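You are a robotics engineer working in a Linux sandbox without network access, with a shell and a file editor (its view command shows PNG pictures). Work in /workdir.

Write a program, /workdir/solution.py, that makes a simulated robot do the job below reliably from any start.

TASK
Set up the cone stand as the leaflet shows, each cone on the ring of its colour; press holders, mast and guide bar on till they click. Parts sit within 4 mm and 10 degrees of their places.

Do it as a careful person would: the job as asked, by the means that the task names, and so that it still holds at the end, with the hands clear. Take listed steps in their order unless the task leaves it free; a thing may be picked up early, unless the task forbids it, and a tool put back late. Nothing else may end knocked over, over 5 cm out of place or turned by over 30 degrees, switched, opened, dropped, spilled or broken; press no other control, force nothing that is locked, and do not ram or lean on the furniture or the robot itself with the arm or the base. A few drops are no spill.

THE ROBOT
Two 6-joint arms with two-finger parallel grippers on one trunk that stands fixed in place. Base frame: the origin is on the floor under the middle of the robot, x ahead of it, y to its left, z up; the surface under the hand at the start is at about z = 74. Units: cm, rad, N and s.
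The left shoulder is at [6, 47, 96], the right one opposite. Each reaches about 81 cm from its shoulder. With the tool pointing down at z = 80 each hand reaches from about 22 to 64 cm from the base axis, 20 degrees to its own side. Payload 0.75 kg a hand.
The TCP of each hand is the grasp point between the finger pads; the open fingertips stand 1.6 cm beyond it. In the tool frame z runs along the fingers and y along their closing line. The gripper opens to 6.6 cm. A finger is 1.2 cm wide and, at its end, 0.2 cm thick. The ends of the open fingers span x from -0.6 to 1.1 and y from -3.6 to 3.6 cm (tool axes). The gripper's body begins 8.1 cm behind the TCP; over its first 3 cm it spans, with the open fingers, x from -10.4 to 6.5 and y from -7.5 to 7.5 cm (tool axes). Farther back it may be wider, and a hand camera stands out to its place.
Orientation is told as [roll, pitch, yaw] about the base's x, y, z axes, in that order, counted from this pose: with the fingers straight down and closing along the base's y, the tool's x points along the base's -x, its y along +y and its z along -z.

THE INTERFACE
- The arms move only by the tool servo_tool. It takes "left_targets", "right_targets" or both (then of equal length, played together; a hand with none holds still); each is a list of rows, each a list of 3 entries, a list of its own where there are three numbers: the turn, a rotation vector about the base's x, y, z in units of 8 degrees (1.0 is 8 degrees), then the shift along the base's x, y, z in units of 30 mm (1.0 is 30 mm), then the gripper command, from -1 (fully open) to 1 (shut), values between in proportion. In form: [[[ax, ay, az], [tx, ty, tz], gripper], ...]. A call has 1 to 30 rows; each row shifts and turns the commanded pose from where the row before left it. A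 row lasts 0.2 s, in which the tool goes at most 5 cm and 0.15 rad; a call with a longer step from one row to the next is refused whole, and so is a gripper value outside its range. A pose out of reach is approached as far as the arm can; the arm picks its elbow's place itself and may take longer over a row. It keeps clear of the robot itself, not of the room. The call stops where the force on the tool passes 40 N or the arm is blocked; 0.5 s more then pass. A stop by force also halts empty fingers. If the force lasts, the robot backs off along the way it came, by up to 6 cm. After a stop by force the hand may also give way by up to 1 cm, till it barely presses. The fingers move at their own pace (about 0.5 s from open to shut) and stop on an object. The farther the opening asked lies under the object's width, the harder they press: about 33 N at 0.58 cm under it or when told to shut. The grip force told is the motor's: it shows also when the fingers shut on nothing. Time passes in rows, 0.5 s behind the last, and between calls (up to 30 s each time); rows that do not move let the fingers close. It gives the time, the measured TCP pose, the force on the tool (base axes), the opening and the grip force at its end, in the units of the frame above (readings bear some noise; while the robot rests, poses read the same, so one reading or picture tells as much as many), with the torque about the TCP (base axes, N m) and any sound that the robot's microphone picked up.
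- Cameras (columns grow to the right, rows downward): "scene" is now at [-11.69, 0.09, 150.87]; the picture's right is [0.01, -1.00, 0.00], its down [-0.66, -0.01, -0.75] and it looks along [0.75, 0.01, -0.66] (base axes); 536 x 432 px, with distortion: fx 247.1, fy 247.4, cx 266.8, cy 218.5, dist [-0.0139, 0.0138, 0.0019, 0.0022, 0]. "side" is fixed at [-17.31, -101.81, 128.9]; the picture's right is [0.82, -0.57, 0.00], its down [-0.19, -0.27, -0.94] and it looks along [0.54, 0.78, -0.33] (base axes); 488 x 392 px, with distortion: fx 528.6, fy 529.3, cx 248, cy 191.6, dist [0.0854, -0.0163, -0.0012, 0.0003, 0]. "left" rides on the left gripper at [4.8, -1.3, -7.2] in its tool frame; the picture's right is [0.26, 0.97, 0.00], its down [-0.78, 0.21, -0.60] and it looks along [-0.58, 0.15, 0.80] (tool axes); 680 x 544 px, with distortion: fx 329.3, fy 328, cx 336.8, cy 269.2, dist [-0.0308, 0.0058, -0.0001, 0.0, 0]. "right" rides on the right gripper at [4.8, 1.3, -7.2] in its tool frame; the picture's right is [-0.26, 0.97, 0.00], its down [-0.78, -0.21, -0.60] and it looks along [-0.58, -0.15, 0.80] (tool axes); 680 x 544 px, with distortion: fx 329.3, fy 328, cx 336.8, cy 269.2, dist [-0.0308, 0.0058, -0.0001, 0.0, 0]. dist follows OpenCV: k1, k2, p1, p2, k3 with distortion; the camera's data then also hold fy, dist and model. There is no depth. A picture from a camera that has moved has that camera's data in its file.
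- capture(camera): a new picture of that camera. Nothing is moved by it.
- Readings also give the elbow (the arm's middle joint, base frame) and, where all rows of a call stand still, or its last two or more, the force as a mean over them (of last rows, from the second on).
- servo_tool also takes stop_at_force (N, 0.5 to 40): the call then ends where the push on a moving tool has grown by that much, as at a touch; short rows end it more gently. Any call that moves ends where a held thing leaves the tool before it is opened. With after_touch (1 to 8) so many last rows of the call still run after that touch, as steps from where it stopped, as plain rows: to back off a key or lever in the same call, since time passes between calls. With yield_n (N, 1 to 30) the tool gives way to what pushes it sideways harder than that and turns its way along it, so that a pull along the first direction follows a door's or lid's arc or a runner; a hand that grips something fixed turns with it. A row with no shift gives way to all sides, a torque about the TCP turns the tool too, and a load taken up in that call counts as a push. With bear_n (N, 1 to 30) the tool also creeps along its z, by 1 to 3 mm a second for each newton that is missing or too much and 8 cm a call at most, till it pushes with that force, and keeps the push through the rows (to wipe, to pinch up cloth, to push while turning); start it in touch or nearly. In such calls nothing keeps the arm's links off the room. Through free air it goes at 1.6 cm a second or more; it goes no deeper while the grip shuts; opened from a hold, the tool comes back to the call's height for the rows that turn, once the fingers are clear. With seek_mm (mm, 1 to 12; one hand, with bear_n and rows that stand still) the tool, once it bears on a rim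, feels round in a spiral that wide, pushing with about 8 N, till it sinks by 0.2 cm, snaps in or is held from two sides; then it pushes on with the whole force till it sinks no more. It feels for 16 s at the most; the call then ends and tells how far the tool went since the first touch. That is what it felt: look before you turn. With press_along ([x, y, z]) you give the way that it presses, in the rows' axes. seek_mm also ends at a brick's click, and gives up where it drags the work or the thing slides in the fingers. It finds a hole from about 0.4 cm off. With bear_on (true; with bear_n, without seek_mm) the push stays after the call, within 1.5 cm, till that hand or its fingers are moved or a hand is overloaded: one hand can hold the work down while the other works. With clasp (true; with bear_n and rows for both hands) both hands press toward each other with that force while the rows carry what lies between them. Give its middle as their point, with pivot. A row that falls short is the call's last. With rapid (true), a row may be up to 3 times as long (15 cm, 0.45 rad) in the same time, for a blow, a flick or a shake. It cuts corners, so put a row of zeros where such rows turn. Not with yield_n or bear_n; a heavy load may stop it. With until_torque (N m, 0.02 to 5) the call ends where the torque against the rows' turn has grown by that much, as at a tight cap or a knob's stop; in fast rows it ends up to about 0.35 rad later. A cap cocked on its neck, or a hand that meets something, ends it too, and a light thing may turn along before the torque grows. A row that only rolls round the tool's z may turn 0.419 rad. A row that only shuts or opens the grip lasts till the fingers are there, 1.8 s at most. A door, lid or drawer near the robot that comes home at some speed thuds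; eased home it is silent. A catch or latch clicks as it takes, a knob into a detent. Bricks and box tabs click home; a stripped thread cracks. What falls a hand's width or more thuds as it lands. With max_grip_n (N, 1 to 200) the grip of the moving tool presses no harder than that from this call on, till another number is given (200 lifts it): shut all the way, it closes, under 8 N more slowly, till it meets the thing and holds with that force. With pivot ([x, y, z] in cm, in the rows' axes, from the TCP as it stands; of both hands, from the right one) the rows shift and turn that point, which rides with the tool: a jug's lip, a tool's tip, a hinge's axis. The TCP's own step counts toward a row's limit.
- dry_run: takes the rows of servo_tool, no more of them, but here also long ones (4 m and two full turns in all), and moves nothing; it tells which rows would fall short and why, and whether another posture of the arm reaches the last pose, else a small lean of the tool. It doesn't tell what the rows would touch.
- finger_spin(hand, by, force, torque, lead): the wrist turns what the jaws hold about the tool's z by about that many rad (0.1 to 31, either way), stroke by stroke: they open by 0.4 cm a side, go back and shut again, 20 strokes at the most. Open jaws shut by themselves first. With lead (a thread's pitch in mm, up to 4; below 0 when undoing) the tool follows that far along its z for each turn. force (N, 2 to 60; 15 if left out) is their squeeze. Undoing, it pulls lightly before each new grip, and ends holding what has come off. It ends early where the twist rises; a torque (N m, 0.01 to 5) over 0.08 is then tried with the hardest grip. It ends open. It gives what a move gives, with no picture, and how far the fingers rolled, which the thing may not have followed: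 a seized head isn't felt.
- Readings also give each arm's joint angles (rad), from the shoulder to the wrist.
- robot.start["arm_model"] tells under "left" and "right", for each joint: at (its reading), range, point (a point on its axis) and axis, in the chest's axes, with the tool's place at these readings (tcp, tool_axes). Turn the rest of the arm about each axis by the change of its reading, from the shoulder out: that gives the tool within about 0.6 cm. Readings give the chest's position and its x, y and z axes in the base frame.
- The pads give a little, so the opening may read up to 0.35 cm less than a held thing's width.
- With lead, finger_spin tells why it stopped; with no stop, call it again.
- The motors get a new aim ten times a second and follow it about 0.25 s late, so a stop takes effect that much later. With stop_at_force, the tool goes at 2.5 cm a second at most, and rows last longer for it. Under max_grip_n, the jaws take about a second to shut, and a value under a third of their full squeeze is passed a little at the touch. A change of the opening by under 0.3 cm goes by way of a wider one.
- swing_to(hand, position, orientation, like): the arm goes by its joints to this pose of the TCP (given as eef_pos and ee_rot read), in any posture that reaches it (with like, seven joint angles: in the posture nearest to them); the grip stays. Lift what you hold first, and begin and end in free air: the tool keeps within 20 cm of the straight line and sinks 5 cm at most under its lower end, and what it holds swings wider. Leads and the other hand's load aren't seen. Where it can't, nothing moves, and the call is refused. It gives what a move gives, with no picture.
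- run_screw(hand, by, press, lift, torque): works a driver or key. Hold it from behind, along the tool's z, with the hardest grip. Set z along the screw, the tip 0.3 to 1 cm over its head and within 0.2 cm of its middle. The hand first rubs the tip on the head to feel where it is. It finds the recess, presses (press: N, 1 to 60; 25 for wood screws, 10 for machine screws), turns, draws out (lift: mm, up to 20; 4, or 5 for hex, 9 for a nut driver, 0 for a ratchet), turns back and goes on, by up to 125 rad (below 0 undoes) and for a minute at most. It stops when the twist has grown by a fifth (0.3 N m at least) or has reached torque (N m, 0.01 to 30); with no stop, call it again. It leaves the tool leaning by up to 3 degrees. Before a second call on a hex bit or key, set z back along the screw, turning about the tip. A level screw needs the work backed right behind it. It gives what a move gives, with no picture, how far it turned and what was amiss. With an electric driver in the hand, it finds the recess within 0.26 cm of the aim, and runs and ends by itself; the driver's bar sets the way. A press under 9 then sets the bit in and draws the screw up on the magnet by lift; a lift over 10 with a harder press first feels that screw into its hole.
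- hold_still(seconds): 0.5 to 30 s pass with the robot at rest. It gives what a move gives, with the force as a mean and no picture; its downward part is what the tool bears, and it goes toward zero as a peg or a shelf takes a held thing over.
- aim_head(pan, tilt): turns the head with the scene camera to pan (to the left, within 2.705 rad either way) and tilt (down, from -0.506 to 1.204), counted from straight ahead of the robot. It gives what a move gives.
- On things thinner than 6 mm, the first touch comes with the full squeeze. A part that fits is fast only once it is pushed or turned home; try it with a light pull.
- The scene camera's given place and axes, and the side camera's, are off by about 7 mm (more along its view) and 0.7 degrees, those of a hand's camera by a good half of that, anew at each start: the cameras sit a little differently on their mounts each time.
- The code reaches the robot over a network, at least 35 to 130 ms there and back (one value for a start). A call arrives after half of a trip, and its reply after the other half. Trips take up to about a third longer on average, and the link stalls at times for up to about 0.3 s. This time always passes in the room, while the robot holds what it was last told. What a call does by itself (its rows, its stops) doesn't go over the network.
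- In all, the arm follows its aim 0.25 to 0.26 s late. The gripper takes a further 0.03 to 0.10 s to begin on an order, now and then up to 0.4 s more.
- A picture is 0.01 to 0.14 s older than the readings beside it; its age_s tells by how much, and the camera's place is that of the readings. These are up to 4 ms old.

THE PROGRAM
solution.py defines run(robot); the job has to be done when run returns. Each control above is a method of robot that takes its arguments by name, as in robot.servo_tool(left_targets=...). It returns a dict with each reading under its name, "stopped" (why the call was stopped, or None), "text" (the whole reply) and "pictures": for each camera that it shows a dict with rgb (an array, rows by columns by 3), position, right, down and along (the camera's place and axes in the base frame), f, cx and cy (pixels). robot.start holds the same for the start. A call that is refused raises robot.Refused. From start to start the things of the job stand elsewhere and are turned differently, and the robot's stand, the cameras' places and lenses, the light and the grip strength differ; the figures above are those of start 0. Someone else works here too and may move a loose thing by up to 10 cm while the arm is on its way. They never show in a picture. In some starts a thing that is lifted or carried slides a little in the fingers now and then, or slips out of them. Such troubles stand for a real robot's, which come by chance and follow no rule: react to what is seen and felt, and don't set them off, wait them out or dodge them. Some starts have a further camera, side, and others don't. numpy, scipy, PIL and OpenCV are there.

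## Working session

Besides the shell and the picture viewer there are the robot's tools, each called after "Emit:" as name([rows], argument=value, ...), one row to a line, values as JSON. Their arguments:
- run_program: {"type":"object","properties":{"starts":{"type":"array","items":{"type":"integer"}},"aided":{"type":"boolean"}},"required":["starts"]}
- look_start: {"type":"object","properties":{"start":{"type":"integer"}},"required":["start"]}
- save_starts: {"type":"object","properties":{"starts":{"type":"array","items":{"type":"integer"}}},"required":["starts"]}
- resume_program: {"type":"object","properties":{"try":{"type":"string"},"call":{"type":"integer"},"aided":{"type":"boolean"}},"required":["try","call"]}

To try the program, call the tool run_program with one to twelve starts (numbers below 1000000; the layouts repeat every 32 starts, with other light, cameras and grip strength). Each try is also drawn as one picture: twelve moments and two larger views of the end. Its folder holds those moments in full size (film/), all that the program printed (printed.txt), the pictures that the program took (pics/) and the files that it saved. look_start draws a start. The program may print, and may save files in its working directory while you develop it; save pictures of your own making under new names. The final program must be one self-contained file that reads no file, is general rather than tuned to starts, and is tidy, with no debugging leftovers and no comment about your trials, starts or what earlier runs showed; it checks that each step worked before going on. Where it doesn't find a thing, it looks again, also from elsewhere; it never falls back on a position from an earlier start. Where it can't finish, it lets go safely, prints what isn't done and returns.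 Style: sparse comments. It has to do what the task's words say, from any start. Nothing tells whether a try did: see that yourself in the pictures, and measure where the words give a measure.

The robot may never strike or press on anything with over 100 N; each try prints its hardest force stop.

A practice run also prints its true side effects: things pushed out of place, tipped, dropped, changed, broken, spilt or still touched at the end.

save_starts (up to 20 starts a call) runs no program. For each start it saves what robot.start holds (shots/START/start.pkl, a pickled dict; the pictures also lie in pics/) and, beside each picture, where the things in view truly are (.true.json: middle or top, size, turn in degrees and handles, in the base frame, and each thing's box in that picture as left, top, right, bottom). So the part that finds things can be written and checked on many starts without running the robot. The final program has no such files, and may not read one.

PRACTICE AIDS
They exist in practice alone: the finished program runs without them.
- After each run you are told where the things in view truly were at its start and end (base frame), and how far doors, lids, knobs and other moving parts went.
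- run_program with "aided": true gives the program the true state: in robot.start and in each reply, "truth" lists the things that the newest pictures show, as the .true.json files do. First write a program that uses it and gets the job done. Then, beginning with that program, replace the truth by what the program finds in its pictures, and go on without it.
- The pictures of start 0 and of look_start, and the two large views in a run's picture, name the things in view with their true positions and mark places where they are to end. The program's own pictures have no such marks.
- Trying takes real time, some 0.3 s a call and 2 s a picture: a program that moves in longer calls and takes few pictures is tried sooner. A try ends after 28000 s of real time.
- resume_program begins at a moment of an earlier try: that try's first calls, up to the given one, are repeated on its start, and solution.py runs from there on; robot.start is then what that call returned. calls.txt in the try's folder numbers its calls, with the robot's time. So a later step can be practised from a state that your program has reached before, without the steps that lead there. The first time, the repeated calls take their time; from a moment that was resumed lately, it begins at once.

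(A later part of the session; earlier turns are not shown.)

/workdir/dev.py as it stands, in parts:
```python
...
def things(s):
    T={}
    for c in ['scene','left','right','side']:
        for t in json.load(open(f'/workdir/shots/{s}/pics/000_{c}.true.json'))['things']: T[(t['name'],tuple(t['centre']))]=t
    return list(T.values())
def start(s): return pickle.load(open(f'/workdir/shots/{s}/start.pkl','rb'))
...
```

```bash
cd /workdir && cat src/d_arm.py src/e_space.py
```

```text
# ---------------------------------------------------------------- arms

UPPER, BEND, FORE, HAND = 30.585, 0.19596, 30.0, 19.97
LOWEST = np.array([-2.9, -1.7, 0.45, -2.97, 0.17, -2.97])
HIGHEST = np.array([2.9, 1.17, 2.95, 2.97, 2.1, 2.97])
STIFFNESS = np.array([70, 250, 290, 40, 110, 20.0])
JITTER = np.array([0.1, 0.12, 0.15, 0.35, 0.3, 0.35]) * DEG
OPEN = 6.6
HAND_BODY = [Piece(block(*box), "any") for box in (
    (both(2.2), both(7.5), (-7.3, -10.2)), ((-10.4, 6.5), both(2.4), (-7.5, -13)), (both(3), both(3), (-10, -23)))]


class Trouble(Exception):
    pass


def forward(side, q):
    """Tool poses and elbows, seen from the shoulder, for joint angles q (..., 6)."""
    waist = about(2, side * q[..., 0])
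    fore = waist @ about(1, q[..., 1] + q[..., 2])
    elbow = UPPER * (waist @ about(1, q[..., 1] + BEND))[..., 2]
    R = fore @ about(2, side * q[..., 3]) @ about(1, q[..., 4]) @ about(2, side * q[..., 5])
    return pose(elbow + FORE * fore[..., 2] + HAND * R[..., 2], R), elbow


def inverse(side, T):
    """Joint angles with the wrist bent forward; beyond reach the elbow comes out straight."""
    wrist = T[..., :3, 3] - HAND * T[..., :3, 2]
    heading, span = np.arctan2(wrist[..., 1], wrist[..., 0]), np.linalg.norm(wrist, axis=-1)
    bend = np.arccos(np.clip((span ** 2 - UPPER ** 2 - FORE ** 2) / (2 * UPPER * FORE), -1, 1))
    lean = np.arccos(wrist[..., 2] / span) - np.arctan2(FORE * np.sin(bend), UPPER + FORE * np.cos(bend))
    W = np.swapaxes(about(2, heading) @ about(1, lean + bend), -1, -2) @ T[..., :3, :3]
    return np.stack([side * heading, lean - BEND, bend + BEND, side * np.arctan2(W[..., 1, 2], W[..., 0, 2]),
                     np.arccos(np.clip(W[..., 2, 2], -1, 1)), side * np.arctan2(W[..., 2, 1], -W[..., 2, 0])], -1)


class Errors:
    """One Kalman filter for where the base stands and for what each arm's readings get wrong."""

    # Per arm: joint offsets, the shoulder's shift and lean, the tool's shift, and a rest that holds only nearby.
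    ARM = np.r_[np.array([1, 1.5, 1.5, 2, 2.5, 3]) * DEG, 1.3, 1.3, 0.7, [0.15 * DEG] * 2, [0.06] * 3,
                [0.07] * 3, [0.15 * DEG] * 3]
    DRIFT = np.r_[[0.03 * DEG] * 6, [0.02] * 3, [0] * 11]

    def __init__(self):
        self.x = np.zeros(43)
        self.cov = np.diag(np.r_[0, 0, 0, self.ARM, self.ARM] ** 2)

    def frame(self):
        return pose([self.x[0], self.x[1], BASE_Z], about(2, self.x[2]))

    def place_base(self, T, shift, twist):
        self.x[:3] = T[0, 3], T[1, 3], np.arctan2(T[1, 0], T[0, 0])
        self.doubt_base(shift, twist)

    def doubt_base(self, shift, twist):
        self.cov[:3, :3] += np.diag([shift, shift, twist * DEG]) ** 2

    def moved_far(self, arm):
        rest = arm.slots[14:]
        self.x[rest], self.cov[rest], self.cov[:, rest] = 0, 0, 0
        self.cov[rest, rest] = self.ARM[14:] ** 2
        self.cov[arm.slots, arm.slots] += self.DRIFT ** 2

    def slopes(self, arm, seen):
        """How far the base, at that pose in the tool frame, is from its place, and how that depends on the state."""
        miss, H = between(self.frame(), arm.tool() @ seen), np.zeros((6, len(self.x)))
        for i in np.r_[:3, arm.slots]:
            self.x[i] += 1e-4
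            H[:, i] = (between(self.frame(), arm.tool() @ seen) - miss) * 1e4
            self.x[i] -= 1e-4
        return miss, H

    def base_cov(self, arm):
        _, H = self.slopes(arm, inv(arm.tool()) @ self.frame())
        return H @ self.cov @ H.T

    def learn(self, arm, fit):
        seen, before = inv(arm.tool()) @ fit.T, self.x.copy()
        for _ in range(3):
            miss, H = self.slopes(arm, seen)
            miss = miss + H @ (before - self.x)
            weight = np.linalg.inv(H @ self.cov @ H.T + 2 * np.linalg.inv(fit.info))
            gain = self.cov @ H.T @ weight
            self.x = before - gain @ miss
        if miss @ weight @ miss > 80:
            self.x = before
            return False
        self.cov = self.cov - gain @ H @ self.cov
        return True


def hand_balls(side, gap):
    """Balls that fill the hand; the last column is the room that each wants beyond its radius."""
    finger = np.array([[x, y + gap / 2, z, r, room] for z, xs, y, r, room in (
        (1.35, (0.05, 0.55), 0.13, 0.27, 0), (0.7, (-0.15, 0.6), 0.33, 0.38, 0), (-0.1, (-0.35, 0.65), 0.55, 0.5, 0.05),
        (-1.2, (-0.6, 0.7), 0.85, 0.65, 0.1), (-2.5, (-0.9, 0.8), 1.2, 0.85, 0.2), (-4, (-1.3, 1.1), 1.55, 1.05, 0.3),
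        (-6, (-1.8, 0, 1.9), 1.75, 1.3, 0.4)) for x in xs])
    body = [[0, y, -8.9, 2.0, 0.5] for y in (-6, -3, 0, 3, 6)] + [[0, 0, z, 3.4, 0.7] for z in (-13, -17, -21)]
    cameras = [[5.4, 1.3 * side, -8.1, 1.7, 0.4], [3.3, 0, -9.5, 1.7, 0.4], [-8.2, 0, -11.2, 3, 0.4], [-5, 0, -11.5, 3, 0.4]]
    return np.r_[finger, finger * [1, -1, 1, 1, 1], cameras, body]


class Arm:
    """One arm. Joint angles are as read; poses are true ones, by errors learnt from views of the base."""

    def __init__(self, robot, name, errors):
        self.robot, self.name, self.side = robot, name, 1 if name == "right" else -1
        self.shoulder = np.array(robot.start["chest position"], float) + [5.99, -47.0 * self.side, 0]
        self.errors, self.slots = errors, np.arange(20) + (23 if self.side > 0 else 3)
        self.play = np.array([0.1, 0.85, 0.5, 0.25, 0.2, 0.2]) * DEG
        self.play_cov = np.tile(np.diag([DEG, 0.2 * DEG]) ** 2, (6, 1, 1))
        self.opening = OPEN
        self.heard = []
        self.read(robot.start)
        self.aim = self.q.copy()
        self.mount = self.other = self.load = None

    def read(self, reply):
        R = Rotation.from_euler("xyz", reply[self.name + "_ee_rot"]).as_matrix() @ np.diag([-1.0, 1, -1])
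        self.told = pose(reply[self.name + "_eef_pos"], R)
        coarse = np.delete(reply[self.name + "_joint angles"], 2)
        fine = inverse(self.side, shifted(self.told, -self.shoulder))
        self.q = coarse + np.clip((fine - coarse) / 2, -0.06 * DEG, 0.06 * DEG)
        self.gap = reply[self.name + "_finger_gap"]
        self.reply = reply

    def corrections(self):
        e = self.errors.x[self.slots]
        return e[:6], pose(self.shoulder + e[6:9], turn(np.r_[e[9:11], 0])), pose(e[11:14] + e[14:17], turn(e[17:]))

    def tool(self, q=None):
        offsets, foot, tip = self.corrections()
        return foot @ forward(self.side, (self.q if q is None else q) + offsets)[0] @ tip

    frame = tool

    def solve(self, T):
        offsets, foot, tip = self.corrections()
        return inverse(self.side, inv(foot) @ T @ inv(tip)) - offsets

    def ease(self, q):
        """How far (1 at most) joint angles are from a limit, a straight elbow and a straight wrist."""
        true = q + self.corrections()[0]
        room = np.minimum(np.minimum(q, true) - LOWEST, HIGHEST - q)
        return np.minimum(room.min(-1) / 0.35, 1)

    def balls(self, q, gap, grip=None, shell=None):
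        """Centres (poses, balls, 3) and radii of the balls that fill the arm and what it carries."""
        offsets, foot, _ = self.corrections()
        T, hand = self.tool(q), hand_balls(self.side, gap)
        points, radii = hand[:, :3], hand[:, 3] + hand[:, 4]
        if shell is not None:
            points, radii = np.r_[points, apply(inv(grip), shell[:, :3])], np.r_[radii, shell[:, 3]]
        elbow = apply(foot, forward(self.side, q + offsets)[1])
        wrist = T[:, :3, 3] - HAND * T[:, :3, 2]
        links = [elbow + k * (wrist - elbow) for k in np.linspace(0, 0.85, 6)] + [(elbow + foot[:3, 3]) / 2]
        return np.concatenate([apply(T, points), np.stack(links, 1)], 1), np.r_[radii, 6.5, 6.5, 5, 4.5, 4.5, 4.5, 5]

    def cover(self):
        """Pieces, in the tool frame, that may hide things from the other hand's camera."""
        return finger_model(self.gap)[1] + HAND_BODY

    def rows_for(self, aims, opening):
        rows, last = [], self.aim
        for aim in aims:
            for parts in range(1, 40):
                T, _ = forward(self.side, np.linspace(last, aim, parts + 1))
                steps = np.array([between(a, b) for a, b in zip(T, T[1:])])
                if (np.linalg.norm(steps.reshape(-1, 2, 3), axis=2) < [4.6, 0.14]).all():
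                    break
            for step, q in zip(steps, np.linspace(last, aim, parts + 1)[1:]):
                rows.append(([list(step[3:] / (8 * DEG)), list(step[:3] / 3), 1 - opening / (OPEN / 2)], q))
            last = aim
        return rows

    def send(self, aims, **options):
        """Plays joint aims. False if the arm was stopped or fell short."""
        rows = self.rows_for(aims, self.opening)
        for first in range(0, len(rows), 30):
            part = rows[first:first + 30]
            reply = self.robot.servo_tool(**{self.name + "_targets": [row for row, _ in part]}, **options)
            self.read(reply)
            self.heard += [str(reply["heard"])] if reply.get("heard") else []
            self.aim = part[-1][1]
            if reply["stopped"] or any("out of reach" in key for key in reply):
                self.lost_aim()
                return False
        return True

    def lost_aim(self):
        self.aim = self.q.copy()
        self.play_cov[:, 0, 0] += DEG ** 2

    def follow(self, path, free=True, **options):
        """Moves through joint waypoints, aiming past them by each joint's play, and eases off at the end."""
        aims, last, start, way = [], self.q, self.q, np.zeros(6)
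        for q in path:
            way = np.where(np.abs(q - last) > JITTER / 3, np.sign(q - last), way)
            if not aims:
                aims.append(last + way * self.play)
            aims.append(q + way * self.play)
            last = q
        if not self.send(aims + [aims[-1], aims[-1], last], **options):
            return False
        travel = np.abs(self.q - start).max()
        self.play_cov += np.diag([0.008 * travel + 0.03 * DEG, 0.003 * travel + 0.01 * DEG]) ** 2
        for i in np.flatnonzero(way * free):
            h = np.array([1, way[i]])
            gain = self.play_cov[i] @ h / (h @ self.play_cov[i] @ h + JITTER[i] ** 2)
            bias, more = gain * (last[i] - self.q[i])
            self.aim[i] -= bias
            self.play[i] = np.clip(self.play[i] + more, 0, 2 * DEG)
            self.play_cov[i] -= np.outer(gain, h @ self.play_cov[i])
        return True

    def jacobian(self):
        T = self.tool()
        return np.stack([between(T, self.tool(self.q + 1e-5 * e)) for e in np.eye(6)], 1) * 1e5

    def strain(self, force, point):
        """How far the aim must lie past the joints for the hand to push with that force at that point."""
        torque = self.jacobian().T @ np.r_[force, np.cross(point - self.tool()[:3, 3], force)]
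        return torque / 100 / STIFFNESS

    def line(self, goal, pace, start=None):
        """Joint waypoints along the straight way to a pose, pace cm apart."""
        start = self.tool() if start is None else start
        way = between(start, goal)
        count = int(max(np.linalg.norm(way[:3]) / pace, np.linalg.norm(way[3:]) / (0.04 * pace))) + 1
        return self.solve(np.array([nudge(start, way * k / count) for k in range(1, count + 1)]))

    def settle(self, goal, within, tries=3):
        """Corrects the hand's place till the readings show it there; gives what is left (cm)."""
        for left in range(tries, -1, -1):
            miss = between(self.tool(), goal)
            miss = np.linalg.norm(miss[:3]) + 6 * np.linalg.norm(miss[3:])
            if miss < within or not left or not self.follow([self.solve(goal)]):
                return miss

    def grip(self, opening, **options):
        self.opening = opening
        self.send([self.aim] * 3, **options)

    def capture(self):
        view = View(self.robot.capture(camera=self.name)["pictures"][self.name])
        view.T = self.mount
        view.paint(view.blocked, finger_model(self.gap)[1], np.eye(4))
        view.blocked = cv2.dilate(view.blocked, np.ones((7, 7), np.uint8))
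        view.T = self.tool() @ self.mount
        return view


# ---------------------------------------------------------------- free space

FAR = 3.0


def distances(bodies, P, reach):
    """Distance from each point to the nearest body (solids, pose), where that is under reach."""
    flat, reach = P.reshape(-1, 3), np.broadcast_to(reach, P.shape[:-1]).ravel()
    out = reach.copy()
    low, high = flat.min(0) - reach.max(), flat.max(0) + reach.max()
    for solids, T in bodies:
        middles, halves = apply(T, [s.middle for s in solids]), np.array([s.half for s in solids]) @ np.abs(T[:3, :3]).T
        least, most = (middles - halves).min(0) - 0.5, (middles + halves).max(0) + 0.5
        if (least > high).any() or (most < low).any():
            continue
        near = np.flatnonzero(flat[:, 2] - reach < most[2])
        near = near[(np.maximum(least - flat[near], flat[near] - most).max(1) < reach[near])]
        if len(near):
            local = apply(inv(T), flat[near])
            out[near] = np.minimum(out[near], np.min([s.distance(local) for s in solids], 0))
    return out.reshape(P.shape[:-1])


def apart(A, radii, B, others):
    """Least gap between each set of balls in A (sets, balls, 3) and the balls B."""
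    flat = A.reshape(-1, 3)
    squares = (flat ** 2).sum(1)[:, None] - 2 * flat @ B.T + (B ** 2).sum(1)
    return ((np.sqrt(np.maximum(squares, 0)) - others).min(1).reshape(A.shape[:-1]) - radii).min(-1)


def stretch(a, b, step):
    return np.linspace(a, b, int(np.abs(b - a).max() / step) + 2)


class Room:
    """What stands where, and ways through it."""

    def __init__(self, errors):
        self.errors, self.parts, self.fixtures, self.board = errors, [], [], None
        self.random = np.random.default_rng(0)

    def furnish(self, board, leaflet):
        self.board = board
        self.fixtures = [([Solid(both(300), both(300), (0, TABLE_Z))], pose()),
                         ([Solid((-80, 18.5), both(70), (60, 83.5))], pose()),
                         ([frustum(11, 8, 83, 97, y) for y in both(47)], pose(6 * EX)),
                         ([Solid(both(200), (69, 200), (0, 200))], pose(board[1, 3] * EY)),
                         (BOARD_SOLIDS, board), leaflet]

    def bodies(self, without=()):
        parts = [(p.kind.solids, p.T) for p in self.parts if p.known and p not in without]
        return self.fixtures + [(BASE_SOLIDS, self.errors.frame())] + parts

    def ground(self, P):
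        """Height of the table or the board under points."""
        local = apply(inv(self.board), P)
        return np.where((np.abs(local[..., :2]) < BOARD_SOLIDS[0].half[:2]).all(-1), BOARD_Z, TABLE_Z)

    def clearance(self, arm, q, gap, bodies, grip=None, shell=None, other=None):
        """Room (cm, FAR at most) round the arm at each row of q; other is the other arm's balls."""
        P, radii = arm.balls(q, gap, grip, shell)
        room = (distances(bodies, P, radii + FAR) - radii).min(1)
        return room if other is None else np.minimum(room, apart(P, radii, *other))

    def standing(self, arm, q=None):
        P, radii = arm.balls((arm.q if q is None else q)[None], arm.gap)
        return P[0], radii

    def route(self, arm, goal, margin=2.0):
        """Joint waypoints to goal that keep the margin, except where the two ends have less."""
        load, bodies, other = arm.load, self.bodies([arm.load]), self.standing(arm.other)
        grip, shell = (inv(load.local), load.kind.shell) if load else (None, None)
        room = lambda q: self.clearance(arm, q, arm.gap, bodies, grip, shell, other)
        marks = lambda q: arm.balls(q, arm.gap, grip, shell)[0][:, ::6]
        ends = np.array([arm.q, goal])
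        end_room, end_marks = room(ends), marks(ends)

        def free(q):
            away = np.linalg.norm(marks(q)[:, None] - end_marks, axis=-1).min(-1)
            return (room(q) >= np.minimum((end_room - 0.3 + 0.2 * away).min(1), margin)) & (arm.ease(q) > -0.2)

        nodes, blocked, open_ways = ends, [], set()
        for width in (0, 0.15, 0.3, 0.5, 0.8):
            if width:
                share = self.random.uniform(-0.1, 1.1, (160, 1)).clip(0, 1)
                q = ends[0] + share * (ends[1] - ends[0]) + width * self.random.normal(size=(160, 6)) * [0.6, 1, 1, 1, 1, 1]
                q = q[arm.ease(q) > 0]
                nodes = np.r_[nodes, q[free(q)][:50]] if len(q) else nodes
            spots = np.c_[marks(nodes).reshape(len(nodes), -1) / 3, 6 * nodes]
            cost = np.linalg.norm(spots[:, None] - spots, axis=-1) + 3
            for _ in range(60):
                for a, b in blocked:
                    cost[a, b] = cost[b, a] = np.inf
                before = dijkstra(cost, indices=1, return_predecessors=True)[1]
                if before[0] < 0:
                    break
                chain = [0]
                while chain[-1] != 1:
                    chain.append(before[chain[-1]])
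                for a, b in zip(chain, chain[1:]):
                    if (a, b) not in open_ways and not free(stretch(nodes[a], nodes[b], 0.025)).all():
                        blocked.append((a, b))
                        break
                    open_ways.add((a, b))
                else:
                    return nodes[chain]
        return None
```

```bash
cd /workdir && cat src/f_plan.py src/h_job.py src/i_job.py
```

```text
# ---------------------------------------------------------------- choosing grips and viewpoints

BACK = 7.0
PARKED = np.array([0.0, -0.35, 1.75, 0.0, 1.5, 0.0])


def backed(T, d):
    return T @ pose(-d * EZ)


def best_first(scores, count):
    """Indices of the highest finite scores."""
    order = np.argsort(-scores, axis=None)[:count]
    return [np.unravel_index(i, scores.shape) for i in order if np.isfinite(scores.flat[i])]


def rate_stops(room, arm, tools, gap, bodies, lift, back=BACK, slack=0.0):
    """Scores tool poses that the open hand comes to, or leaves, along its fingers; it must also reach lift higher."""
    shape, tools = tools.shape[:-2], tools.reshape(-1, 4, 4)
    stops = arm.solve(np.array([tools, backed(tools, back * 0.4), backed(tools, back), shifted(tools, lift * EZ)]))
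    ease = arm.ease(stops).min(0) + slack
    good = np.flatnonzero((ease > 0) & (np.abs(stops - stops[0]).max((0, 2)) < 0.7))
    clear = np.full(len(tools), 1.0)
    for q, wanted in zip(stops, (0, 0.1, 0.4)):
        if len(good):
            clear[good] = np.minimum(clear[good], room.clearance(arm, q[good], gap, bodies) - wanted + 1.5 * slack)
            good = good[clear[good] > 0]
    scores = np.full(len(tools), -np.inf)
    scores[good] = np.sqrt(ease[good]) + 2 * np.sqrt(clear[good]) - 0.1 * np.abs(stops[0, good, 3])
    return scores.reshape(shape)


def rate_picks(room, arm, part):
    """Scores, by grip and turn, for taking a part from where it lies."""
    kind = part.kind
    tools = part.T @ kind.turns @ kind.grips[:, None]
    return rate_stops(room, arm, tools, kind.wide, room.bodies(), 4.5) + kind.likings[:, None] / 2


def rate_seats(room, arm, part, seat):
    """Scores, by grip and turn, for lowering a part into a seat and letting go of it."""
    kind = part.kind
    bodies = room.bodies([part]) + [(kind.solids, seat)]
    scores = rate_stops(room, arm, seat @ kind.turns @ kind.grips[:, None], kind.narrow, bodies, kind.entry + 2.2, 4.5)
    return scores + kind.likings[:, None] / 2


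def best_turn(room, arm, part, seat):
    """The turn in which the part, as it is held now, goes best into the seat; None if in none."""
    kind = part.kind
    tools = seat @ kind.turns @ inv(part.local)
    for slack in (0, 0.2):
        scores = rate_stops(room, arm, tools, kind.narrow, room.bodies([part]), kind.entry + 2.2, 4.5, slack)
        if np.isfinite(scores).any():
            return kind.turns[scores.argmax()]
    return None


def plan_handover(room, giver, part, held, wishes):
    """Where to hold a part out and how the other hand takes it: (score, giver's joints, grip, turn), or None.

    held is the giver's grip, wishes are scores for the taker's grips."""
    kind, taker = part.kind, giver.other
    turns = np.arange(0, len(kind.turns), 1 + len(kind.turns) // 12)
    pairs = np.array([(g, t) for g, in best_first(wishes, 24 if kind.round else 200) for t in turns]).reshape(-1, 2)
    if not len(pairs):
        return None
    grips = kind.turns[pairs[:, 1]] @ kind.grips[pairs[:, 0]]
    mine, theirs = (hand_balls(arm.side, kind.wide) for arm in (giver, taker))
    gaps = np.min([apart(apply(backed(grips, d), theirs[:, :3]), theirs[:, 3] + theirs[:, 4],
                         apply(held, mine[:, :3]), mine[:, 3] + mine[:, 4]) for d in (0, 3)], 0)
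    own = np.min([distances([(kind.solids, pose())], apply(backed(grips, d), theirs[:, :3]), 9) - theirs[:, 3] - theirs[:, 4]
                  for d in (0, 3)], (0, 2))
    worth = np.where((gaps > 0.5) & (own > 0.1), wishes[pairs[:, 0]] + np.minimum(gaps, 2.5) / 2, -np.inf)
    chosen = [i for i, in best_first(worth, 60)]
    if not chosen:
        return None
    pairs, grips, worth = pairs[chosen], grips[chosen], worth[chosen]

    base = room.errors.frame()[:3, 3]
    spots = np.c_[room.random.uniform(max(base[0] - 21, 27), base[0] - 3, 2500), room.random.uniform(-14, 14, 2500),
                  room.random.uniform(90, 106, 2500)]
    R = Rotation.from_quat(room.random.normal(size=(2500, 4))).as_matrix()
    stations = pose(spots - R @ kind.middle, R)
    q = giver.solve(stations @ held)
    ease = np.minimum(giver.ease(q), giver.ease(giver.solve(backed(stations @ held, 5))))
    stations, q, ease, spots = (a[ease > 0.3] for a in (stations, q, ease, spots))
    if not len(q):
        return None
    bodies = room.bodies([part])
    clear = room.clearance(giver, q, kind.wide, bodies, held, kind.shell)
    tools = stations[:, None] @ grips
    taking = np.minimum(taker.ease(taker.solve(tools)), taker.ease(taker.solve(backed(tools, BACK))))
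    scores = worth + taking + (ease - spots[:, 2] / 20 + 4.5 - 0.15 * np.abs(q[:, 3]))[:, None]
    for s, g in best_first(np.where((taking > 0.3) & (clear > 2.2)[:, None], scores, -np.inf), 40):
        there = room.standing(giver, q[s])
        stops = taker.solve(np.array([backed(tools[s, g], d) for d in (0, 3, BACK)]))
        arms = apart(*(a[:, -12:] if a.ndim > 1 else a[-12:] for a in taker.balls(stops, kind.wide)), *there)
        if np.ptp(stops, axis=0).max() < 0.7 and arms.min() > 1.5 \
                and room.clearance(taker, stops, kind.wide, bodies).min() > 2:
            return scores[s, g], q[s], pairs[g, 0], pairs[g, 1]
    return None


def plan_view(room, arm, points, distance, along, insist=1.0):
    """Joints from which the hand camera sees the points, from about that far and along about that direction."""
    target, eye = points.mean(0), arm.mount[:3, 3]
    sight = arm.mount[:3, :3] @ unit(np.array([0, -0.3, 1]))
    heading, tilt, roll, scale = (a.ravel() for a in np.meshgrid(
        np.arange(0, 360, 15), np.arange(0, 91, 15), (0, 60, -60, 120, -120, 180), (0.85, 1, 1.25, 1.6)))
    R = about(2, heading * DEG) @ about(1, np.pi - tilt * DEG) @ about(2, roll * DEG)
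    tools = pose(target - (R @ (eye + (distance * scale)[:, None] * sight)[..., None])[..., 0], R)
    q = arm.solve(tools)
    scores = np.minimum(arm.ease(q), 0.6) + 2 * insist * (R @ sight) @ unit(along) - 2 * np.abs(np.log(scale))
    scores = np.where(arm.ease(q) > 0.1, scores - 0.08 * np.abs(q - arm.q).sum(1), -np.inf)
    chosen = [i for i, in best_first(scores, 500)]
    if not chosen:
        return None
    tools, q, scores = tools[chosen], q[chosen], scores[chosen]
    bodies, other = room.bodies(), room.standing(arm.other)
    clear = room.clearance(arm, q, arm.gap, bodies, other=other)
    if clear.max() < 1.5:
        return None
    tools, q, scores = (a[clear >= min(clear.max(), 2.2)] for a in (tools, q, scores))
    local, eyes = apply(inv(tools), points), apply(tools, [eye])
    C = apply(inv(arm.mount), local)
    seen = (np.abs(C[..., :2]) < C[..., 2:] * [0.9, 0.7]).all(-1)
    for piece in finger_model(arm.gap)[1]:
        seen &= ~piece.hides(eye, local.reshape(-1, 3), 0.2).reshape(seen.shape)
    rays = points[:, None] + unit(eyes - points)[:, :, None] * np.r_[1.8:8:1.0, 8.5:0.8 * distance:1.5][:, None]
    seen &= distances(bodies, rays, 0.5).min(-1) > 0.05
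    seen &= apart(rays.reshape(seen.size, -1, 3), 0, other[0], other[1] - 0.3).reshape(seen.shape) > 0
    return q[np.argmax(scores + 5 * seen.mean(1))]


# ---------------------------------------------------------------- seeing and moving

class Rig:
    """Both arms with their cameras, and what they know of the room."""

    def __init__(self, robot):
        self.robot, self.errors = robot, Errors()
        self.room = Room(self.errors)
        self.left, self.right = self.arms = [Arm(robot, name, self.errors) for name in ("left", "right")]
        self.left.other, self.right.other = self.right, self.left
        self.holders = [Part("a holder", HOLDER_KIND, HOLDER) for _ in COLOURS]
        self.cones = [Part(f"the {colour} cone", CONE_KIND, cone_model(colour)) for colour in COLOURS]
        self.mast, self.bar = Part("the mast", MAST_KIND, MAST), Part("the guide bar", BAR_KIND, BAR)
        self.room.parts = self.parts = self.holders + self.cones + [self.mast, self.bar]

    def hiders(self, view, arm=None, but=None):
        things = [(p.pieces, p.T) for p in self.parts if p.known and p is not but]
        things += [(a.cover(), a.tool()) for a in self.arms if a is not arm]
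        return things + [(BASE + BASE_BODY, self.errors.frame())] * (but is not None)

    def sight_base(self, arm, view):
        """Learns from the base in a hand's picture. None if too little of it should show."""
        B, others = self.errors.frame(), self.hiders(view, arm)
        X = outline(view, BASE, B, others)[0]
        if len(X) < 60:
            return None
        cov = moved_cov(self.errors.base_cov(arm), B[:3, :3] @ X.mean(0))
        reach = np.clip(3 * np.sqrt(np.trace(cov[:3, :3])) * view.K[0, 0] / view.depth(apply(B, X.mean(0))), 6, 75)
        for reach in (reach, 50) if reach < 30 else (reach,):
            start = best_shift(view, BASE, B, others, reach) if reach > 8 else B
            steps = (20, 14, 9, 5, 3, 2, 2) if reach > 20 else (7, 4, 2, 2)
            fit = fit_model([view], BASE, start, spread(2, 4), others, steps, B)
            if fit.support > 0.55 and fit.count > 45:
                learnt = self.errors.learn(arm, fit)
                if not learnt and fit.support > 0.7 and fit.count > 100:
                    self.errors.doubt_base(1.5, 5)
                    self.errors.moved_far(arm)
                    learnt = self.errors.learn(arm, fit)
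                view.T = arm.tool() @ arm.mount
                return learnt
        return False

    def measure(self, part, view, arm, shift, twist):
        """Fits a part that may be off by so many cm and degrees. None if too little of it should show."""
        T, others = part.T, self.hiders(view, arm, part)
        X = outline(view, part.pieces, T, others)[0]
        if len(X) < 25:
            return None
        axes = np.kron(np.eye(2), T[:3, :3])
        cov = part.cov + moved_cov(np.linalg.inv(spread(shift, twist)), -part.kind.middle)
        near = moved_cov(cov, X.mean(0))
        reach = np.clip(2 * np.sqrt(np.trace(near[:3, :3])) * view.K[0, 0] / view.depth(apply(T, X.mean(0))), 4, 60)
        start = best_shift(view, part.pieces, T, others, reach) if reach > 9 else T
        steps = (14, 9, 6, 4, 2, 2) if reach > 9 else (7, 4, 2, 2)
        fit = fit_model([view], part.pieces, start, np.linalg.inv(axes @ cov @ axes.T), others, steps, T)
        self.last_fit = fit
        if fit.support < 0.42 or fit.count < 18:
            return False
        part.put(fit.T, part.bearer)
        part.cov = axes.T @ np.linalg.inv(fit.info) @ axes
        return True

    def look(self, arm):
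        """Takes a hand's picture and learns from all it shows; its found tells which parts were where expected."""
        view = arm.capture()
        view.base, view.found = self.sight_base(arm, view), {}
        for part in self.parts:
            if part.known and not part.fitted:
                doubt = (0.05, 0.7) if part.bearer is arm else (0.2, 1)
                view.found[part] = self.measure(part, view, arm, *doubt)
        return view

    def check(self, arm, went):
        if arm.load and arm.gap < 0.25:
            raise Trouble(f"{arm.load.name} left the hand")
        if not went:
            raise Trouble(f"the {arm.name} arm was stopped: {arm.reply['stopped'] or 'out of reach'}")

    def travel(self, arm, goal):
        chain = self.room.route(arm, goal)
        if chain is None:
            raise Trouble(f"no free way for the {arm.name} arm")
        path = []
        for a, b in zip(chain, chain[1:]):
            count = int(np.abs((b - a) * [1.5, 1.5, 1.2, 0.8, 0.8, 0.6]).max() / (0.07 if arm.load else 0.1)) + 3
            ramp = np.cumsum(np.minimum(np.minimum(np.arange(count), np.arange(count)[::-1]) + 1, 3))
            path += list(a + (b - a) * (ramp / ramp[-1])[:, None])
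        went = arm.follow(path)
        if np.abs(chain[-1] - chain[0]).max() > 0.12:
            self.errors.moved_far(arm)
        self.check(arm, went)

    def slide(self, arm, *goals, pace=1.2, **options):
        """Goes along straight lines through the poses."""
        path = np.concatenate([arm.line(b, pace, a) for a, b in zip((None,) + goals, goals)])
        if arm.ease(path).min() < min(arm.ease(arm.q), -0.25) - 0.01:
            raise Trouble(f"the {arm.name} arm can't reach")
        self.check(arm, arm.follow(path, **options))

    def park(self, arm):
        if np.abs(arm.q - PARKED).max() > 0.1:
            self.travel(arm, PARKED)

    def view(self, arm, points, distance, along, insist=1.0):
        q = plan_view(self.room, arm, points, distance, np.array(along, float), insist)
        if q is None:
            raise Trouble(f"no place for the {arm.name} camera")
        self.travel(arm, q)
        return self.look(arm)

    def calibrate(self, arm):
        pic = self.robot.start.get("pictures", {}).get(arm.name)
        arm.mount, support = find_mount(View(pic or self.robot.capture(camera=arm.name)["pictures"][arm.name]), arm.told, arm.gap)

    def study_base(self, arm):
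        for middle, distance, along in ((-5 * arm.side, 25, (0.5, 0.45 * arm.side, -1)), (-8 * arm.side, 19, (0.5, arm.side, -0.75))):
            points = apply(self.errors.frame(), np.r_[ring(3, 0, middle + 3.6, 5), ring(3, 0, middle - 3.6, 5)])
            self.view(arm, points, distance, along)


# ---------------------------------------------------------------- the job

class Job(Rig):
    def seat(self, part):
        return self.errors.frame() @ part.seat

    def take(self, arm, part, grip):
        """Grips a part, lying or held out, after a look from close by. False if it wasn't where it was thought."""
        kind, giver = part.kind, part.bearer if part.bearer in self.arms else None
        arm.grip(kind.wide)
        planned = part.T @ grip
        self.travel(arm, arm.solve(backed(planned, BACK)))
        if not self.look(arm).found[part]:
            return False
        goal = part.T @ grip
        self.slide(arm, backed(goal, 4.5), backed(goal, 1.2))
        self.slide(arm, goal, pace=0.6)
        if arm.settle(goal, 0.3, 2) > 0.9:
            raise Trouble(f"the hand didn't get to {part.name}")
        arm.grip(0)
        part.put(part.T, arm)
        part.local[1, 3] -= apply(part.local, apply(grip, PINCH))[1]
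        part.blur(0.25, 3)
        arm.load = part
        if giver:
            giver.load = None
            giver.grip(kind.wide)
            self.slide(giver, backed(giver.tool(), 5))
        else:
            self.slide(arm, shifted(arm.tool(), 4 * EZ))
        return True

    def choose_pick(self, part):
        """The arm and grip that take a part to its seat, at once or by way of the other hand."""
        kind, options = part.kind, []
        there = {arm: rate_seats(self.room, arm, part, self.seat(part)).max(1) for arm in self.arms}
        for arm in self.arms:
            here = rate_picks(self.room, arm, part)
            direct = here + there[arm][:, None]
            options += [(direct[g, k], arm, g, k) for g, k in best_first(direct, 1)]
            for g, in best_first(here.max(1), 12 if kind is not HOLDER_KIND else 0):
                k = here[g].argmax()
                plan = plan_handover(self.room, arm, part, kind.turns[k] @ kind.grips[g], there[arm.other])
                if plan:
                    options.append((here[g, k] + there[arm.other][plan[2]] - 2.0, arm, g, k))
            options += [(here[g, k] - 10, arm, g, k) for g, k in best_first(here, 1)]
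        if not options:
            return None
        score, arm, g, k = max(options, key=lambda option: option[0])
        return score, arm, kind.turns[k] @ kind.grips[g]

    def hand_over(self, giver, part):
        kind, taker = part.kind, giver.other
        wishes = rate_seats(self.room, taker, part, self.seat(part)).max(1)
        plan = plan_handover(self.room, giver, part, inv(part.local), wishes) \
            or plan_handover(self.room, giver, part, inv(part.local), kind.likings)
        if plan is None:
            raise Trouble(f"no way to pass {part.name} on")
        _, q, g, k = plan
        self.travel(giver, q)
        self.look(giver)
        if not self.take(taker, part, kind.turns[k] @ kind.grips[g]):
            raise Trouble(f"{part.name} wasn't seen in the other hand")
        self.park(giver)

    def raised(self, part, height, aside=(0, 0)):
        """The tool's pose that has the part so far above its seat."""
        return shifted(self.seat(part), np.r_[aside, height]) @ inv(part.local)

    def offset(self, part):
        return part.T[:3, 3] - self.seat(part)[:3, 3]

    def watch(self, arm, part):
        """Brings the free hand's camera before the place where the part meets its seat."""
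        B, mouth = self.errors.frame(), self.seat(part)[:3, 3] + part.kind.entry * EZ
        points = mouth + np.concatenate([ring(0.7, z, n=4) for z in (-0.5, 1, 2.5)])
        if part is self.mast:
            points = np.r_[points, apply(B, np.r_[ring(3.4, 0, 4.8, 6), ring(3.4, 0, -4.8, 6)])]
        along = (1, 0.15 * arm.side, -0.55) if part is self.mast else (1, 0.8 * arm.side, 0)
        return self.view(arm, points, 17, along, 3)

    def centre(self, arm, part, height, aside, within):
        self.slide(arm, self.raised(part, height, aside), pace=0.6)
        for _ in range(3):
            miss = self.offset(part) - np.r_[aside, height]
            if np.hypot(*miss[:2]) < within and abs(miss[2]) < 0.25:
                break
            self.check(arm, arm.follow([arm.solve(shifted(arm.tool(), -miss))]))

    def press(self, arm, part):
        """Pushes straight down, harder each time, till the part clicks."""
        for force in (3, 6, 9, 13, 17, 22, 27):
            if "snap" in arm.heard:
                break
            T = part.T
            strain = arm.strain(-force * EZ, T[:3, 3])
            aim = arm.solve(pose(T[:3, 3], self.seat(part)[:3, :3]) @ inv(part.local))
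            aim += strain + np.clip(2 * strain, -arm.play, arm.play)
            if not arm.send(list(np.linspace(arm.aim, aim, 4)[1:]) + [aim]):
                break
        arm.send([arm.q] * 2)
        return "snap" in arm.heard

    def insert(self, arm, part):
        kind = part.kind
        self.travel(arm, arm.solve(self.raised(part, kind.entry + 2)))
        self.look(arm)
        if not kind.round:
            self.watch(arm.other, part)
        arm.heard.clear()
        for aside in ((0, 0), (0, 0), (0.2, 0), (-0.2, 0), (0, 0.2), (0, -0.2)):
            self.centre(arm, part, kind.entry + 0.45, aside, 0.12)
            self.slide(arm, self.raised(part, max(kind.entry - 1, 0.2), self.offset(part)[:2] * 0 + aside), pace=0.3, free=False)
            if self.offset(part)[2] < kind.entry - 0.45:
                break
            self.centre(arm, part, kind.entry + 0.8, (0, 0), 1)
            self.look(arm if kind.round else arm.other)
        else:
            raise Trouble(f"{part.name} didn't find its seat")
        if self.offset(part)[2] > 1.6:
            self.slide(arm, self.raised(part, 1.0), pace=0.5, free=False)
        if kind.clicks:
            self.press(arm, part)
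        else:
            self.slide(arm, self.raised(part, 0), pace=0.4, free=False)
        self.errors.doubt_base(0.15, 0.4)
        arm.grip(kind.narrow)
        arm.load = None
        part.put(self.seat(part), self.errors)
        part.fitted = True
        self.slide(arm, backed(arm.tool(), 4.5))

    def fit(self, part):
        for _ in range(3):
            score, arm, grip = self.choose_pick(part)
            self.park(arm.other)
            if self.take(arm, part, grip):
                break
        else:
            raise Trouble("not taken")
        self.look(arm)
        for _ in range(3):
            turn = best_turn(self.room, part.bearer, part, self.seat(part))
            if turn is not None:
                part.seat = part.seat @ turn
                return self.insert(part.bearer, part)
            self.hand_over(part.bearer, part)
```

```bash
cd /workdir && cat dev.py xlib.py e8.py sim.py t11.py lv.py mk.sh
```

```text
import pickle, json, glob, sys, time
from mont import mont
for f in sorted(glob.glob('/workdir/src/*.py')): exec(compile(open(f).read(),f,'exec'))
np.set_printoptions(precision=2,suppress=True,linewidth=170)
def things(s):
    T={}
    for c in ['scene','left','right','side']:
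        for t in json.load(open(f'/workdir/shots/{s}/pics/000_{c}.true.json'))['things']: T[(t['name'],tuple(t['centre']))]=t
    return list(T.values())
def start(s): return pickle.load(open(f'/workdir/shots/{s}/start.pkl','rb'))
def rdT(rd,h): return pose(rd[h+'_eef_pos'],Rotation.from_euler('xyz',rd[h+'_ee_rot']).as_matrix()@np.diag([-1.,1,-1]))
def show(view,models,z=1,box=None,gain=.7,others=(),flip=True):
    im=(255*(view.rgb[...,::-1].clip(0,255)/255.)**gain).astype(np.uint8)
    if box is not None and len(box)==3:
        c=view.project(np.array(box[0],float)); w,h=box[1:]; x0=int(np.clip(c[0]-w/2,0,view.width-w)); y0=int(np.clip(c[1]-h/2,0,view.height-h)); box=(x0,y0,x0+w,y0+h)
    x0,y0,x1,y1=box or (0,0,view.width,view.height)
    im=cv2.resize(im[y0:y1,x0:x1],None,fx=z,fy=z,interpolation=cv2.INTER_CUBIC)
    for pieces,T in models:
        X,N,K=outline(view,pieces,T,others)
        if not len(X): continue
        uv=view.project(apply(T,X)); off,q=find_edges(view,pieces,K,uv,N,2)
        for u,o,qq in zip(uv,off,q):
            cv2.circle(im,tuple(np.round(((u-[x0,y0]+.5)*z-.5)*16).astype(int)),16,(0,255,0) if qq>.15 and abs(o)<1.2 else (255,0,255),-1,cv2.LINE_AA,4)
    return cv2.rotate(im,cv2.ROTATE_180) if flip else im
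def logview(l):
    v=View(l['pic']); v.T=inv(l['tool'])@l['T']; v.paint(v.blocked,finger_model(l['gap'])[1],np.eye(4)); v.blocked=cv2.dilate(v.blocked,np.ones((7,7))); v.T=l['T']; return v
MODELS=[HOLDER]*4+[cone_model(c) for c in COLOURS]+[MAST,BAR]
def logshow(l,z=1,box=None,gain=.65):
    return show(logview(l),[(BASE,l['B'])]+[(m,T) for m,T in zip(MODELS,l['parts']) if T is not None],z,box,gain)
def log(run): return pickle.load(open(glob.glob(f'/workdir/runs/{run}*/log.pkl')[0],'rb'))


import pickle, time
np.set_printoptions(precision=2,suppress=True,linewidth=170)
LOG=[]; T0=time.time(); SPENT={}
class Spy:
    def __init__(s,r): s._r=r; s.start=r.start; s.Refused=r.Refused; s.note(r.start); s.cap=None; s.n=0
    def note(s,rep): s.last=rep.get('truth') or getattr(s,'last',[])
    def __getattr__(s,n):
        f=getattr(s._r,n)
        def g(**k):
            t=time.time(); rep=f(**k); s.note(rep); s.n+=1; SPENT[n]=SPENT.get(n,0)+time.time()-t
            if n=='capture': s.cap=rep
            if rep.get('heard') or rep.get('stopped'): print('    >> heard',rep.get('heard'),'stopped',rep.get('stopped'))
            return rep
        return g
def tr(rig,name,near=None):
    c=[t for t in rig.robot.last if name in t['name']]
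    if not c: return None
    t=c[0] if near is None else min(c,key=lambda t:np.linalg.norm(np.array(t['centre'])-near))
    return t['centre'],t['tilt'],t['yaw']
def trp(rig,part):
    n,m={HOLDER_KIND:('holder',2.1),CONE_KIND:('overlock',5.3),MAST_KIND:('mast',12.6),BAR_KIND:('bar',.85)}[part.kind]
    c=apply(part.T,[0,0,m]); t=tr(rig,n,c); b=tr(rig,'stand base')
    if not t: return ''
    s=f'true {t[0]} tilt {t[1]} yaw {t[2]} est-true {c-t[0]}'
    return s+(f' base {b[0][:2]} {b[2]} est {rig.errors.x[:2]}' if b else '')
def truth_survey(rig,T):
    b=[t for t in T if t['name']=='stand base'][0]['centre']; B=pose([b[0],b[1],77.5]); rig.errors.place_base(B,0,0)
    rig.room.furnish(pose([b[0]-5.5,b[1],75.3]),([Solid((0,15),both(30),(0,27))],pose([b[0]+13,b[1],74],about(1,.33))))
    H=sorted([t for t in T if t['name']=='cone holder'],key=lambda t:-t['centre'][1])
    for p,t in zip(rig.holders,H): p.put(pose(np.array(t['centre'])-[0,0,2.1])); p.blur(.5,5)
    C=sorted([t for t in T if t['name']=='overlock cone'],key=lambda t:-t['centre'][1])
    return B,C
_look=Rig.look
def look(self,arm,tag=''):
    W=arm.tool(); t0=time.process_time(); v=_look(self,arm); m=between(W,arm.tool())
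    print('  look',len(LOG),arm.name,tag,'base',v.base,m[:3],np.degrees(m[3:]),' '.join(p.name.split()[1][:3]+'+-'[not f] for p,f in v.found.items() if f is not None),f'{time.process_time()-t0:.1f}s')
    for a in self.arms:
        if a.load and self.robot.last: print('       ',trp(self,a.load))
    LOG.append(dict(tag=tag,cam=arm.name,pic=dict(self.robot.cap['pictures'][arm.name]),T=v.T,tool=arm.tool(),gap=arm.gap,truth=self.robot.last,B=self.errors.frame(),parts=[p.T if p.known else None for p in self.parts],other=(arm.other.tool(),arm.other.gap)))
    return v
Rig.look=look
def trace(cls,name,after=None):
    f=getattr(cls,name)
    def g(self,*a,**k):
        d=' '.join(x.name for x in a if hasattr(x,'name'))
        if not after: print(f'[{self.robot.n} t{max(x.reply["clock"] for x in self.arms):.0f} r{time.time()-T0:.0f}] {name} {d}')
        r=f(self,*a,**k)
        if after: print(f'    {name} {d}:',after(self,r,*a))
        return r
    setattr(cls,name,g)
def held(s,r,arm,*a):
    return f"F {arm.reply[arm.name+'_contact_force']} gap {arm.gap}"+(f' off {s.offset(arm.load)} '+(trp(s,arm.load) if s.robot.last else '') if arm.load and np.linalg.norm(s.offset(arm.load))<7 else '')
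for n in ('fit','take','hand_over','insert'): trace(Job,n)
for n in ('slide','centre','press'): trace(Job,n,held)
trace(Job,'choose_pick',lambda s,r,p:r and f'{r[0]:.2f} {r[1].name} pinch {apply(r[2],PINCH)} z {r[2][:3,2]} toolz {(p.T@r[2])[:3,2]}')
def rep(a,goal=None,tag=''):
    r=a.reply; m=between(goal,a.tool()) if goal is not None else np.zeros(6)
    print(f"{tag:8s}{a.name[0]} t{r['clock']} miss",m[:3],np.degrees(m[3:]).round(1),'F',r[a.name+'_contact_force'],'gap',a.gap,r['stopped'] or '',a.heard); a.heard=[]
def run(robot):
    rig=Job(Spy(robot))
    try: main(rig)
    finally: pickle.dump(LOG,open('log.pkl','wb')); print('real',SPENT,time.time()-T0,'cpu',time.process_time())
def main(rig):
    room=rig.room; L,R=rig.arms
    B,C=truth_survey(rig,rig.robot.start['truth'])
    for a in rig.arms: rig.calibrate(a)
    for p,t in zip([rig.cones[i] for i in (3,1,2,0)],C): p.put(pose(np.array(t['centre'])-[0,0,5.3])); p.blur(.5,5)
    rig.mast.put(B@pose([-10.5,12.7,-.9],about(0,np.pi/2))); rig.bar.put(B@pose([-16.3,0,-2])); rig.mast.blur(.5,3); rig.bar.blur(.5,3)
    for h,c,col in zip(rig.holders,rig.cones,COLOURS): h.seat=pose([0,PIN_Y[col],0]); c.seat=pose([0,PIN_Y[col],.28])
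    rig.mast.seat=pose([0,0,.1]); rig.bar.seat=pose([0,0,24.3])
    rig.park(R); rig.study_base(L); rig.park(L); rig.study_base(R)
    for p in (rig.holders[2],rig.holders[0],rig.cones[2],rig.cones[0],rig.mast,rig.bar):
        rig.fit(p); print('  DONE',trp(rig,p))
    for a in rig.arms: rig.look(a)
# offline stand-in robot for planner tests
from dev import *
exec(open('xlib.py').read())
class Fake:
    Refused=Exception
    def __init__(s,n): s.start=start(n); s.start['truth']=things(n)
def rig_for(n):
    rig=Rig(Spy(Fake(n)))
    for a in rig.arms:
        v=View(rig.robot.start['pictures'][a.name]); a.mount=inv(a.told)@v.read; a.q=PARKED.copy()
    return rig
from sim import *
for n in (10,1,31,25,28,14,21,0):
    rig=rig_for(n); B,C=truth_survey(rig,things(n)); room=rig.room
    for h,c,col in zip(rig.holders,rig.cones,COLOURS):
        h.put(B@pose([0,PIN_Y[col],0])); c.put(B@pose([0,PIN_Y[col],.28]))
    rig.mast.put(B@pose([-10.5,12.7,-.9],about(0,np.pi/2))); rig.bar.put(B@pose([-16.3,0,-2]))
    print(n,B[:2,3])
    for part,seat in ((rig.mast,B@pose([0,0,.1])),(rig.bar,B@pose([0,0,24.3]))):
        t0=time.time(); S={}
        for a in rig.arms:
            here=rate_picks(room,a,part); there=rate_seats(room,a,part,seat); S[a]=here,there.max(1)
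            tot=here+there.max(1)[:,None]; b=best_first(tot,1)
            msg=''
            if b:
                g,k=b[0]; G=part.kind.grips[g]; msg=f'score {tot[g,k]:.2f} pinch {apply(G,PINCH)} pickz {(part.T@part.kind.turns[k]@G)[:3,2]} seatz {(seat@part.kind.turns[there[g].argmax()]@G)[:3,2]} camup {(seat@G)[2,0]>0}'
            print('  ',part.name,a.name,np.isfinite(here).sum(),np.isfinite(there).sum(),np.isfinite(tot).sum(),msg,f'{time.time()-t0:.1f}')
        if part is rig.bar:
            for a in rig.arms:
                b=best_first(S[a][0],1)
                if b:
                    g,k=b[0]; t0=time.time(); r=plan_handover(room,a,part,part.kind.turns[k]@part.kind.grips[g],S[a.other][1])
                    print('     handover from',a.name,apply(part.kind.grips[g],PINCH),r and (r[0],np.degrees(r[1]),apply(part.kind.grips[r[2]],PINCH),part.kind.grips[r[2]][:3,2]),f'{time.time()-t0:.1f}')
        part.put(seat)
from dev import *
L=log(sys.argv[1]); idx=[int(i) for i in sys.argv[2].split(',')]; z=float(sys.argv[3]) if len(sys.argv)>3 else .9
mont([logshow(L[i],z) for i in idx],'v/a.png',3 if z<1 else 2,labels=idx)
#!/bin/bash
cat src/*.py xlib.py $1 > solution.py
```

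```bash
cd /workdir && cat mont.py && python3 -c "
from dev import *
ims=[]
for n in (0,4,6,29):
    s=start(n); p=s['pictures']['scene']; print(n,s['head pan, tilt'],p['position'],p['along'])
    im=cv2.resize(np.asarray(p['rgb'])[...,::-1][120:400,80:460],None,fx=2.4,fy=2.4,interpolation=cv2.INTER_CUBIC); ims.append(im)
cv2.imwrite('v/a.png',np.vstack([np.hstack(ims[:2]),np.hstack(ims[2:])]))
for t in things(4): print(t)
"
```

```text
import sys, cv2, numpy as np
def mont(files, out, cols, crop=None, scale=1, labels=None):
    ims=[]
    for i,f in enumerate(files):
        im=cv2.imread(f) if isinstance(f,str) else f
        if crop: im=im[crop[1]:crop[3],crop[0]:crop[2]]
        im=cv2.resize(im,None,fx=scale,fy=scale,interpolation=cv2.INTER_CUBIC if scale>1 else cv2.INTER_AREA)
        if labels: cv2.putText(im,str(labels[i]),(4,16),0,0.55,(0,255,255),2)
        ims.append(im)
    h=max(i.shape[0] for i in ims); w=max(i.shape[1] for i in ims)
    rows=(len(ims)+cols-1)//cols
    M=np.zeros((rows*h,cols*w,3),np.uint8)
    for k,i in enumerate(ims):
        M[k//cols*h:k//cols*h+i.shape[0],k%cols*w:k%cols*w+i.shape[1]]=i
    cv2.imwrite(out,M)
0 [0.01, 0.724] [-11.69   0.09 150.87] [ 0.75  0.01 -0.66]
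4 [-0.148, 1.033] [-13.6   -1.05 148.36] [ 0.51 -0.08 -0.86]
6 [0.051, 0.983] [-13.18   0.38 148.72] [ 0.55  0.03 -0.83]
29 [-0.054, 0.878] [-12.52  -0.45 149.53] [ 0.64 -0.04 -0.77]
{'name': 'overlock cone', 'centre': [33.2, -17.9, 80.6], 'size': [5.6, 5.6, 10.6], 'yaw': 55.0, 'tilt': 0, 'foot_top_z': [75.3, 85.9], 'box': [179, 209, 215, 281]}
{'name': 'overlock cone', 'centre': [54.5, 23.8, 80.6], 'size': [5.6, 5.6, 10.6], 'yaw': -133.0, 'tilt': 0, 'foot_top_z': [75.3, 85.9], 'box': [195, 140, 217, 185]}
{'name': 'overlock cone', 'centre': [46.4, -28.0, 80.6], 'size': [5.6, 5.6, 10.6], 'yaw': -118.0, 'tilt': 0, 'foot_top_z': [75.3, 85.9], 'box': [283, 214, 319, 288]}
{'name': 'overlock cone', 'centre': [72.3, 22.5, 76.4], 'size': [5.6, 5.6, 10.6], 'yaw': 99.0, 'tilt': 96, 'foot_top_z': [71.9, 80.8], 'box': [246, 160, 278, 180]}
{'name': 'cone holder', 'centre': [47.2, 32.3, 76.1], 'size': [4.8, 4.8, 4.2], 'yaw': 66.0, 'tilt': 0, 'foot_top_z': [74.0, 78.2], 'box': [160, 165, 176, 185]}
{'name': 'cone holder', 'centre': [40.3, 22.8, 77.4], 'size': [4.8, 4.8, 4.2], 'yaw': 134.0, 'tilt': 0, 'foot_top_z': [75.3, 79.5], 'box': [144, 174, 164, 196]}
{'name': 'cone holder', 'centre': [61.0, -35.3, 77.4], 'size': [4.8, 4.8, 4.2], 'yaw': -159.0, 'tilt': 0, 'foot_top_z': [75.3, 79.5], 'box': [388, 250, 421, 285]}
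{'name': 'cone holder', 'centre': [36.9, -38.2, 76.1], 'size': [4.8, 4.8, 4.2], 'yaw': 28.0, 'tilt': 0, 'foot_top_z': [74.0, 78.2], 'box': [269, 308, 306, 355]}
{'name': 'stand mast', 'centre': [42.5, -4.4, 76.6], 'size': [1.6, 1.6, 25.2], 'yaw': -117.0, 'tilt': 90, 'foot_top_z': [75.8, 77.4], 'box': [185, 201, 246, 253]}
{'name': 'guide bar', 'centre': [31.2, 18.2, 74.9], 'size': [26.0, 1.6, 1.7], 'yaw': 86.0, 'tilt': 0, 'foot_top_z': [74.0, 75.7], 'box': [106, 187, 139, 228]}
{'name': 'cone stand board', 'centre': [47.5, -4.5, 75.3], 'size': [62.0, 30.0, 2.7], 'yaw': -90.0, 'tilt': 0, 'foot_top_z': [74.0, 76.7], 'box': [116, 175, 405, 342]}
{'name': 'stand base', 'centre': [53.0, -4.5, 78.3], 'size': [31.0, 9.2, 6.0], 'yaw': -90.0, 'tilt': 0, 'foot_top_z': [75.3, 81.3], 'box': [209, 177, 321, 254]}
```

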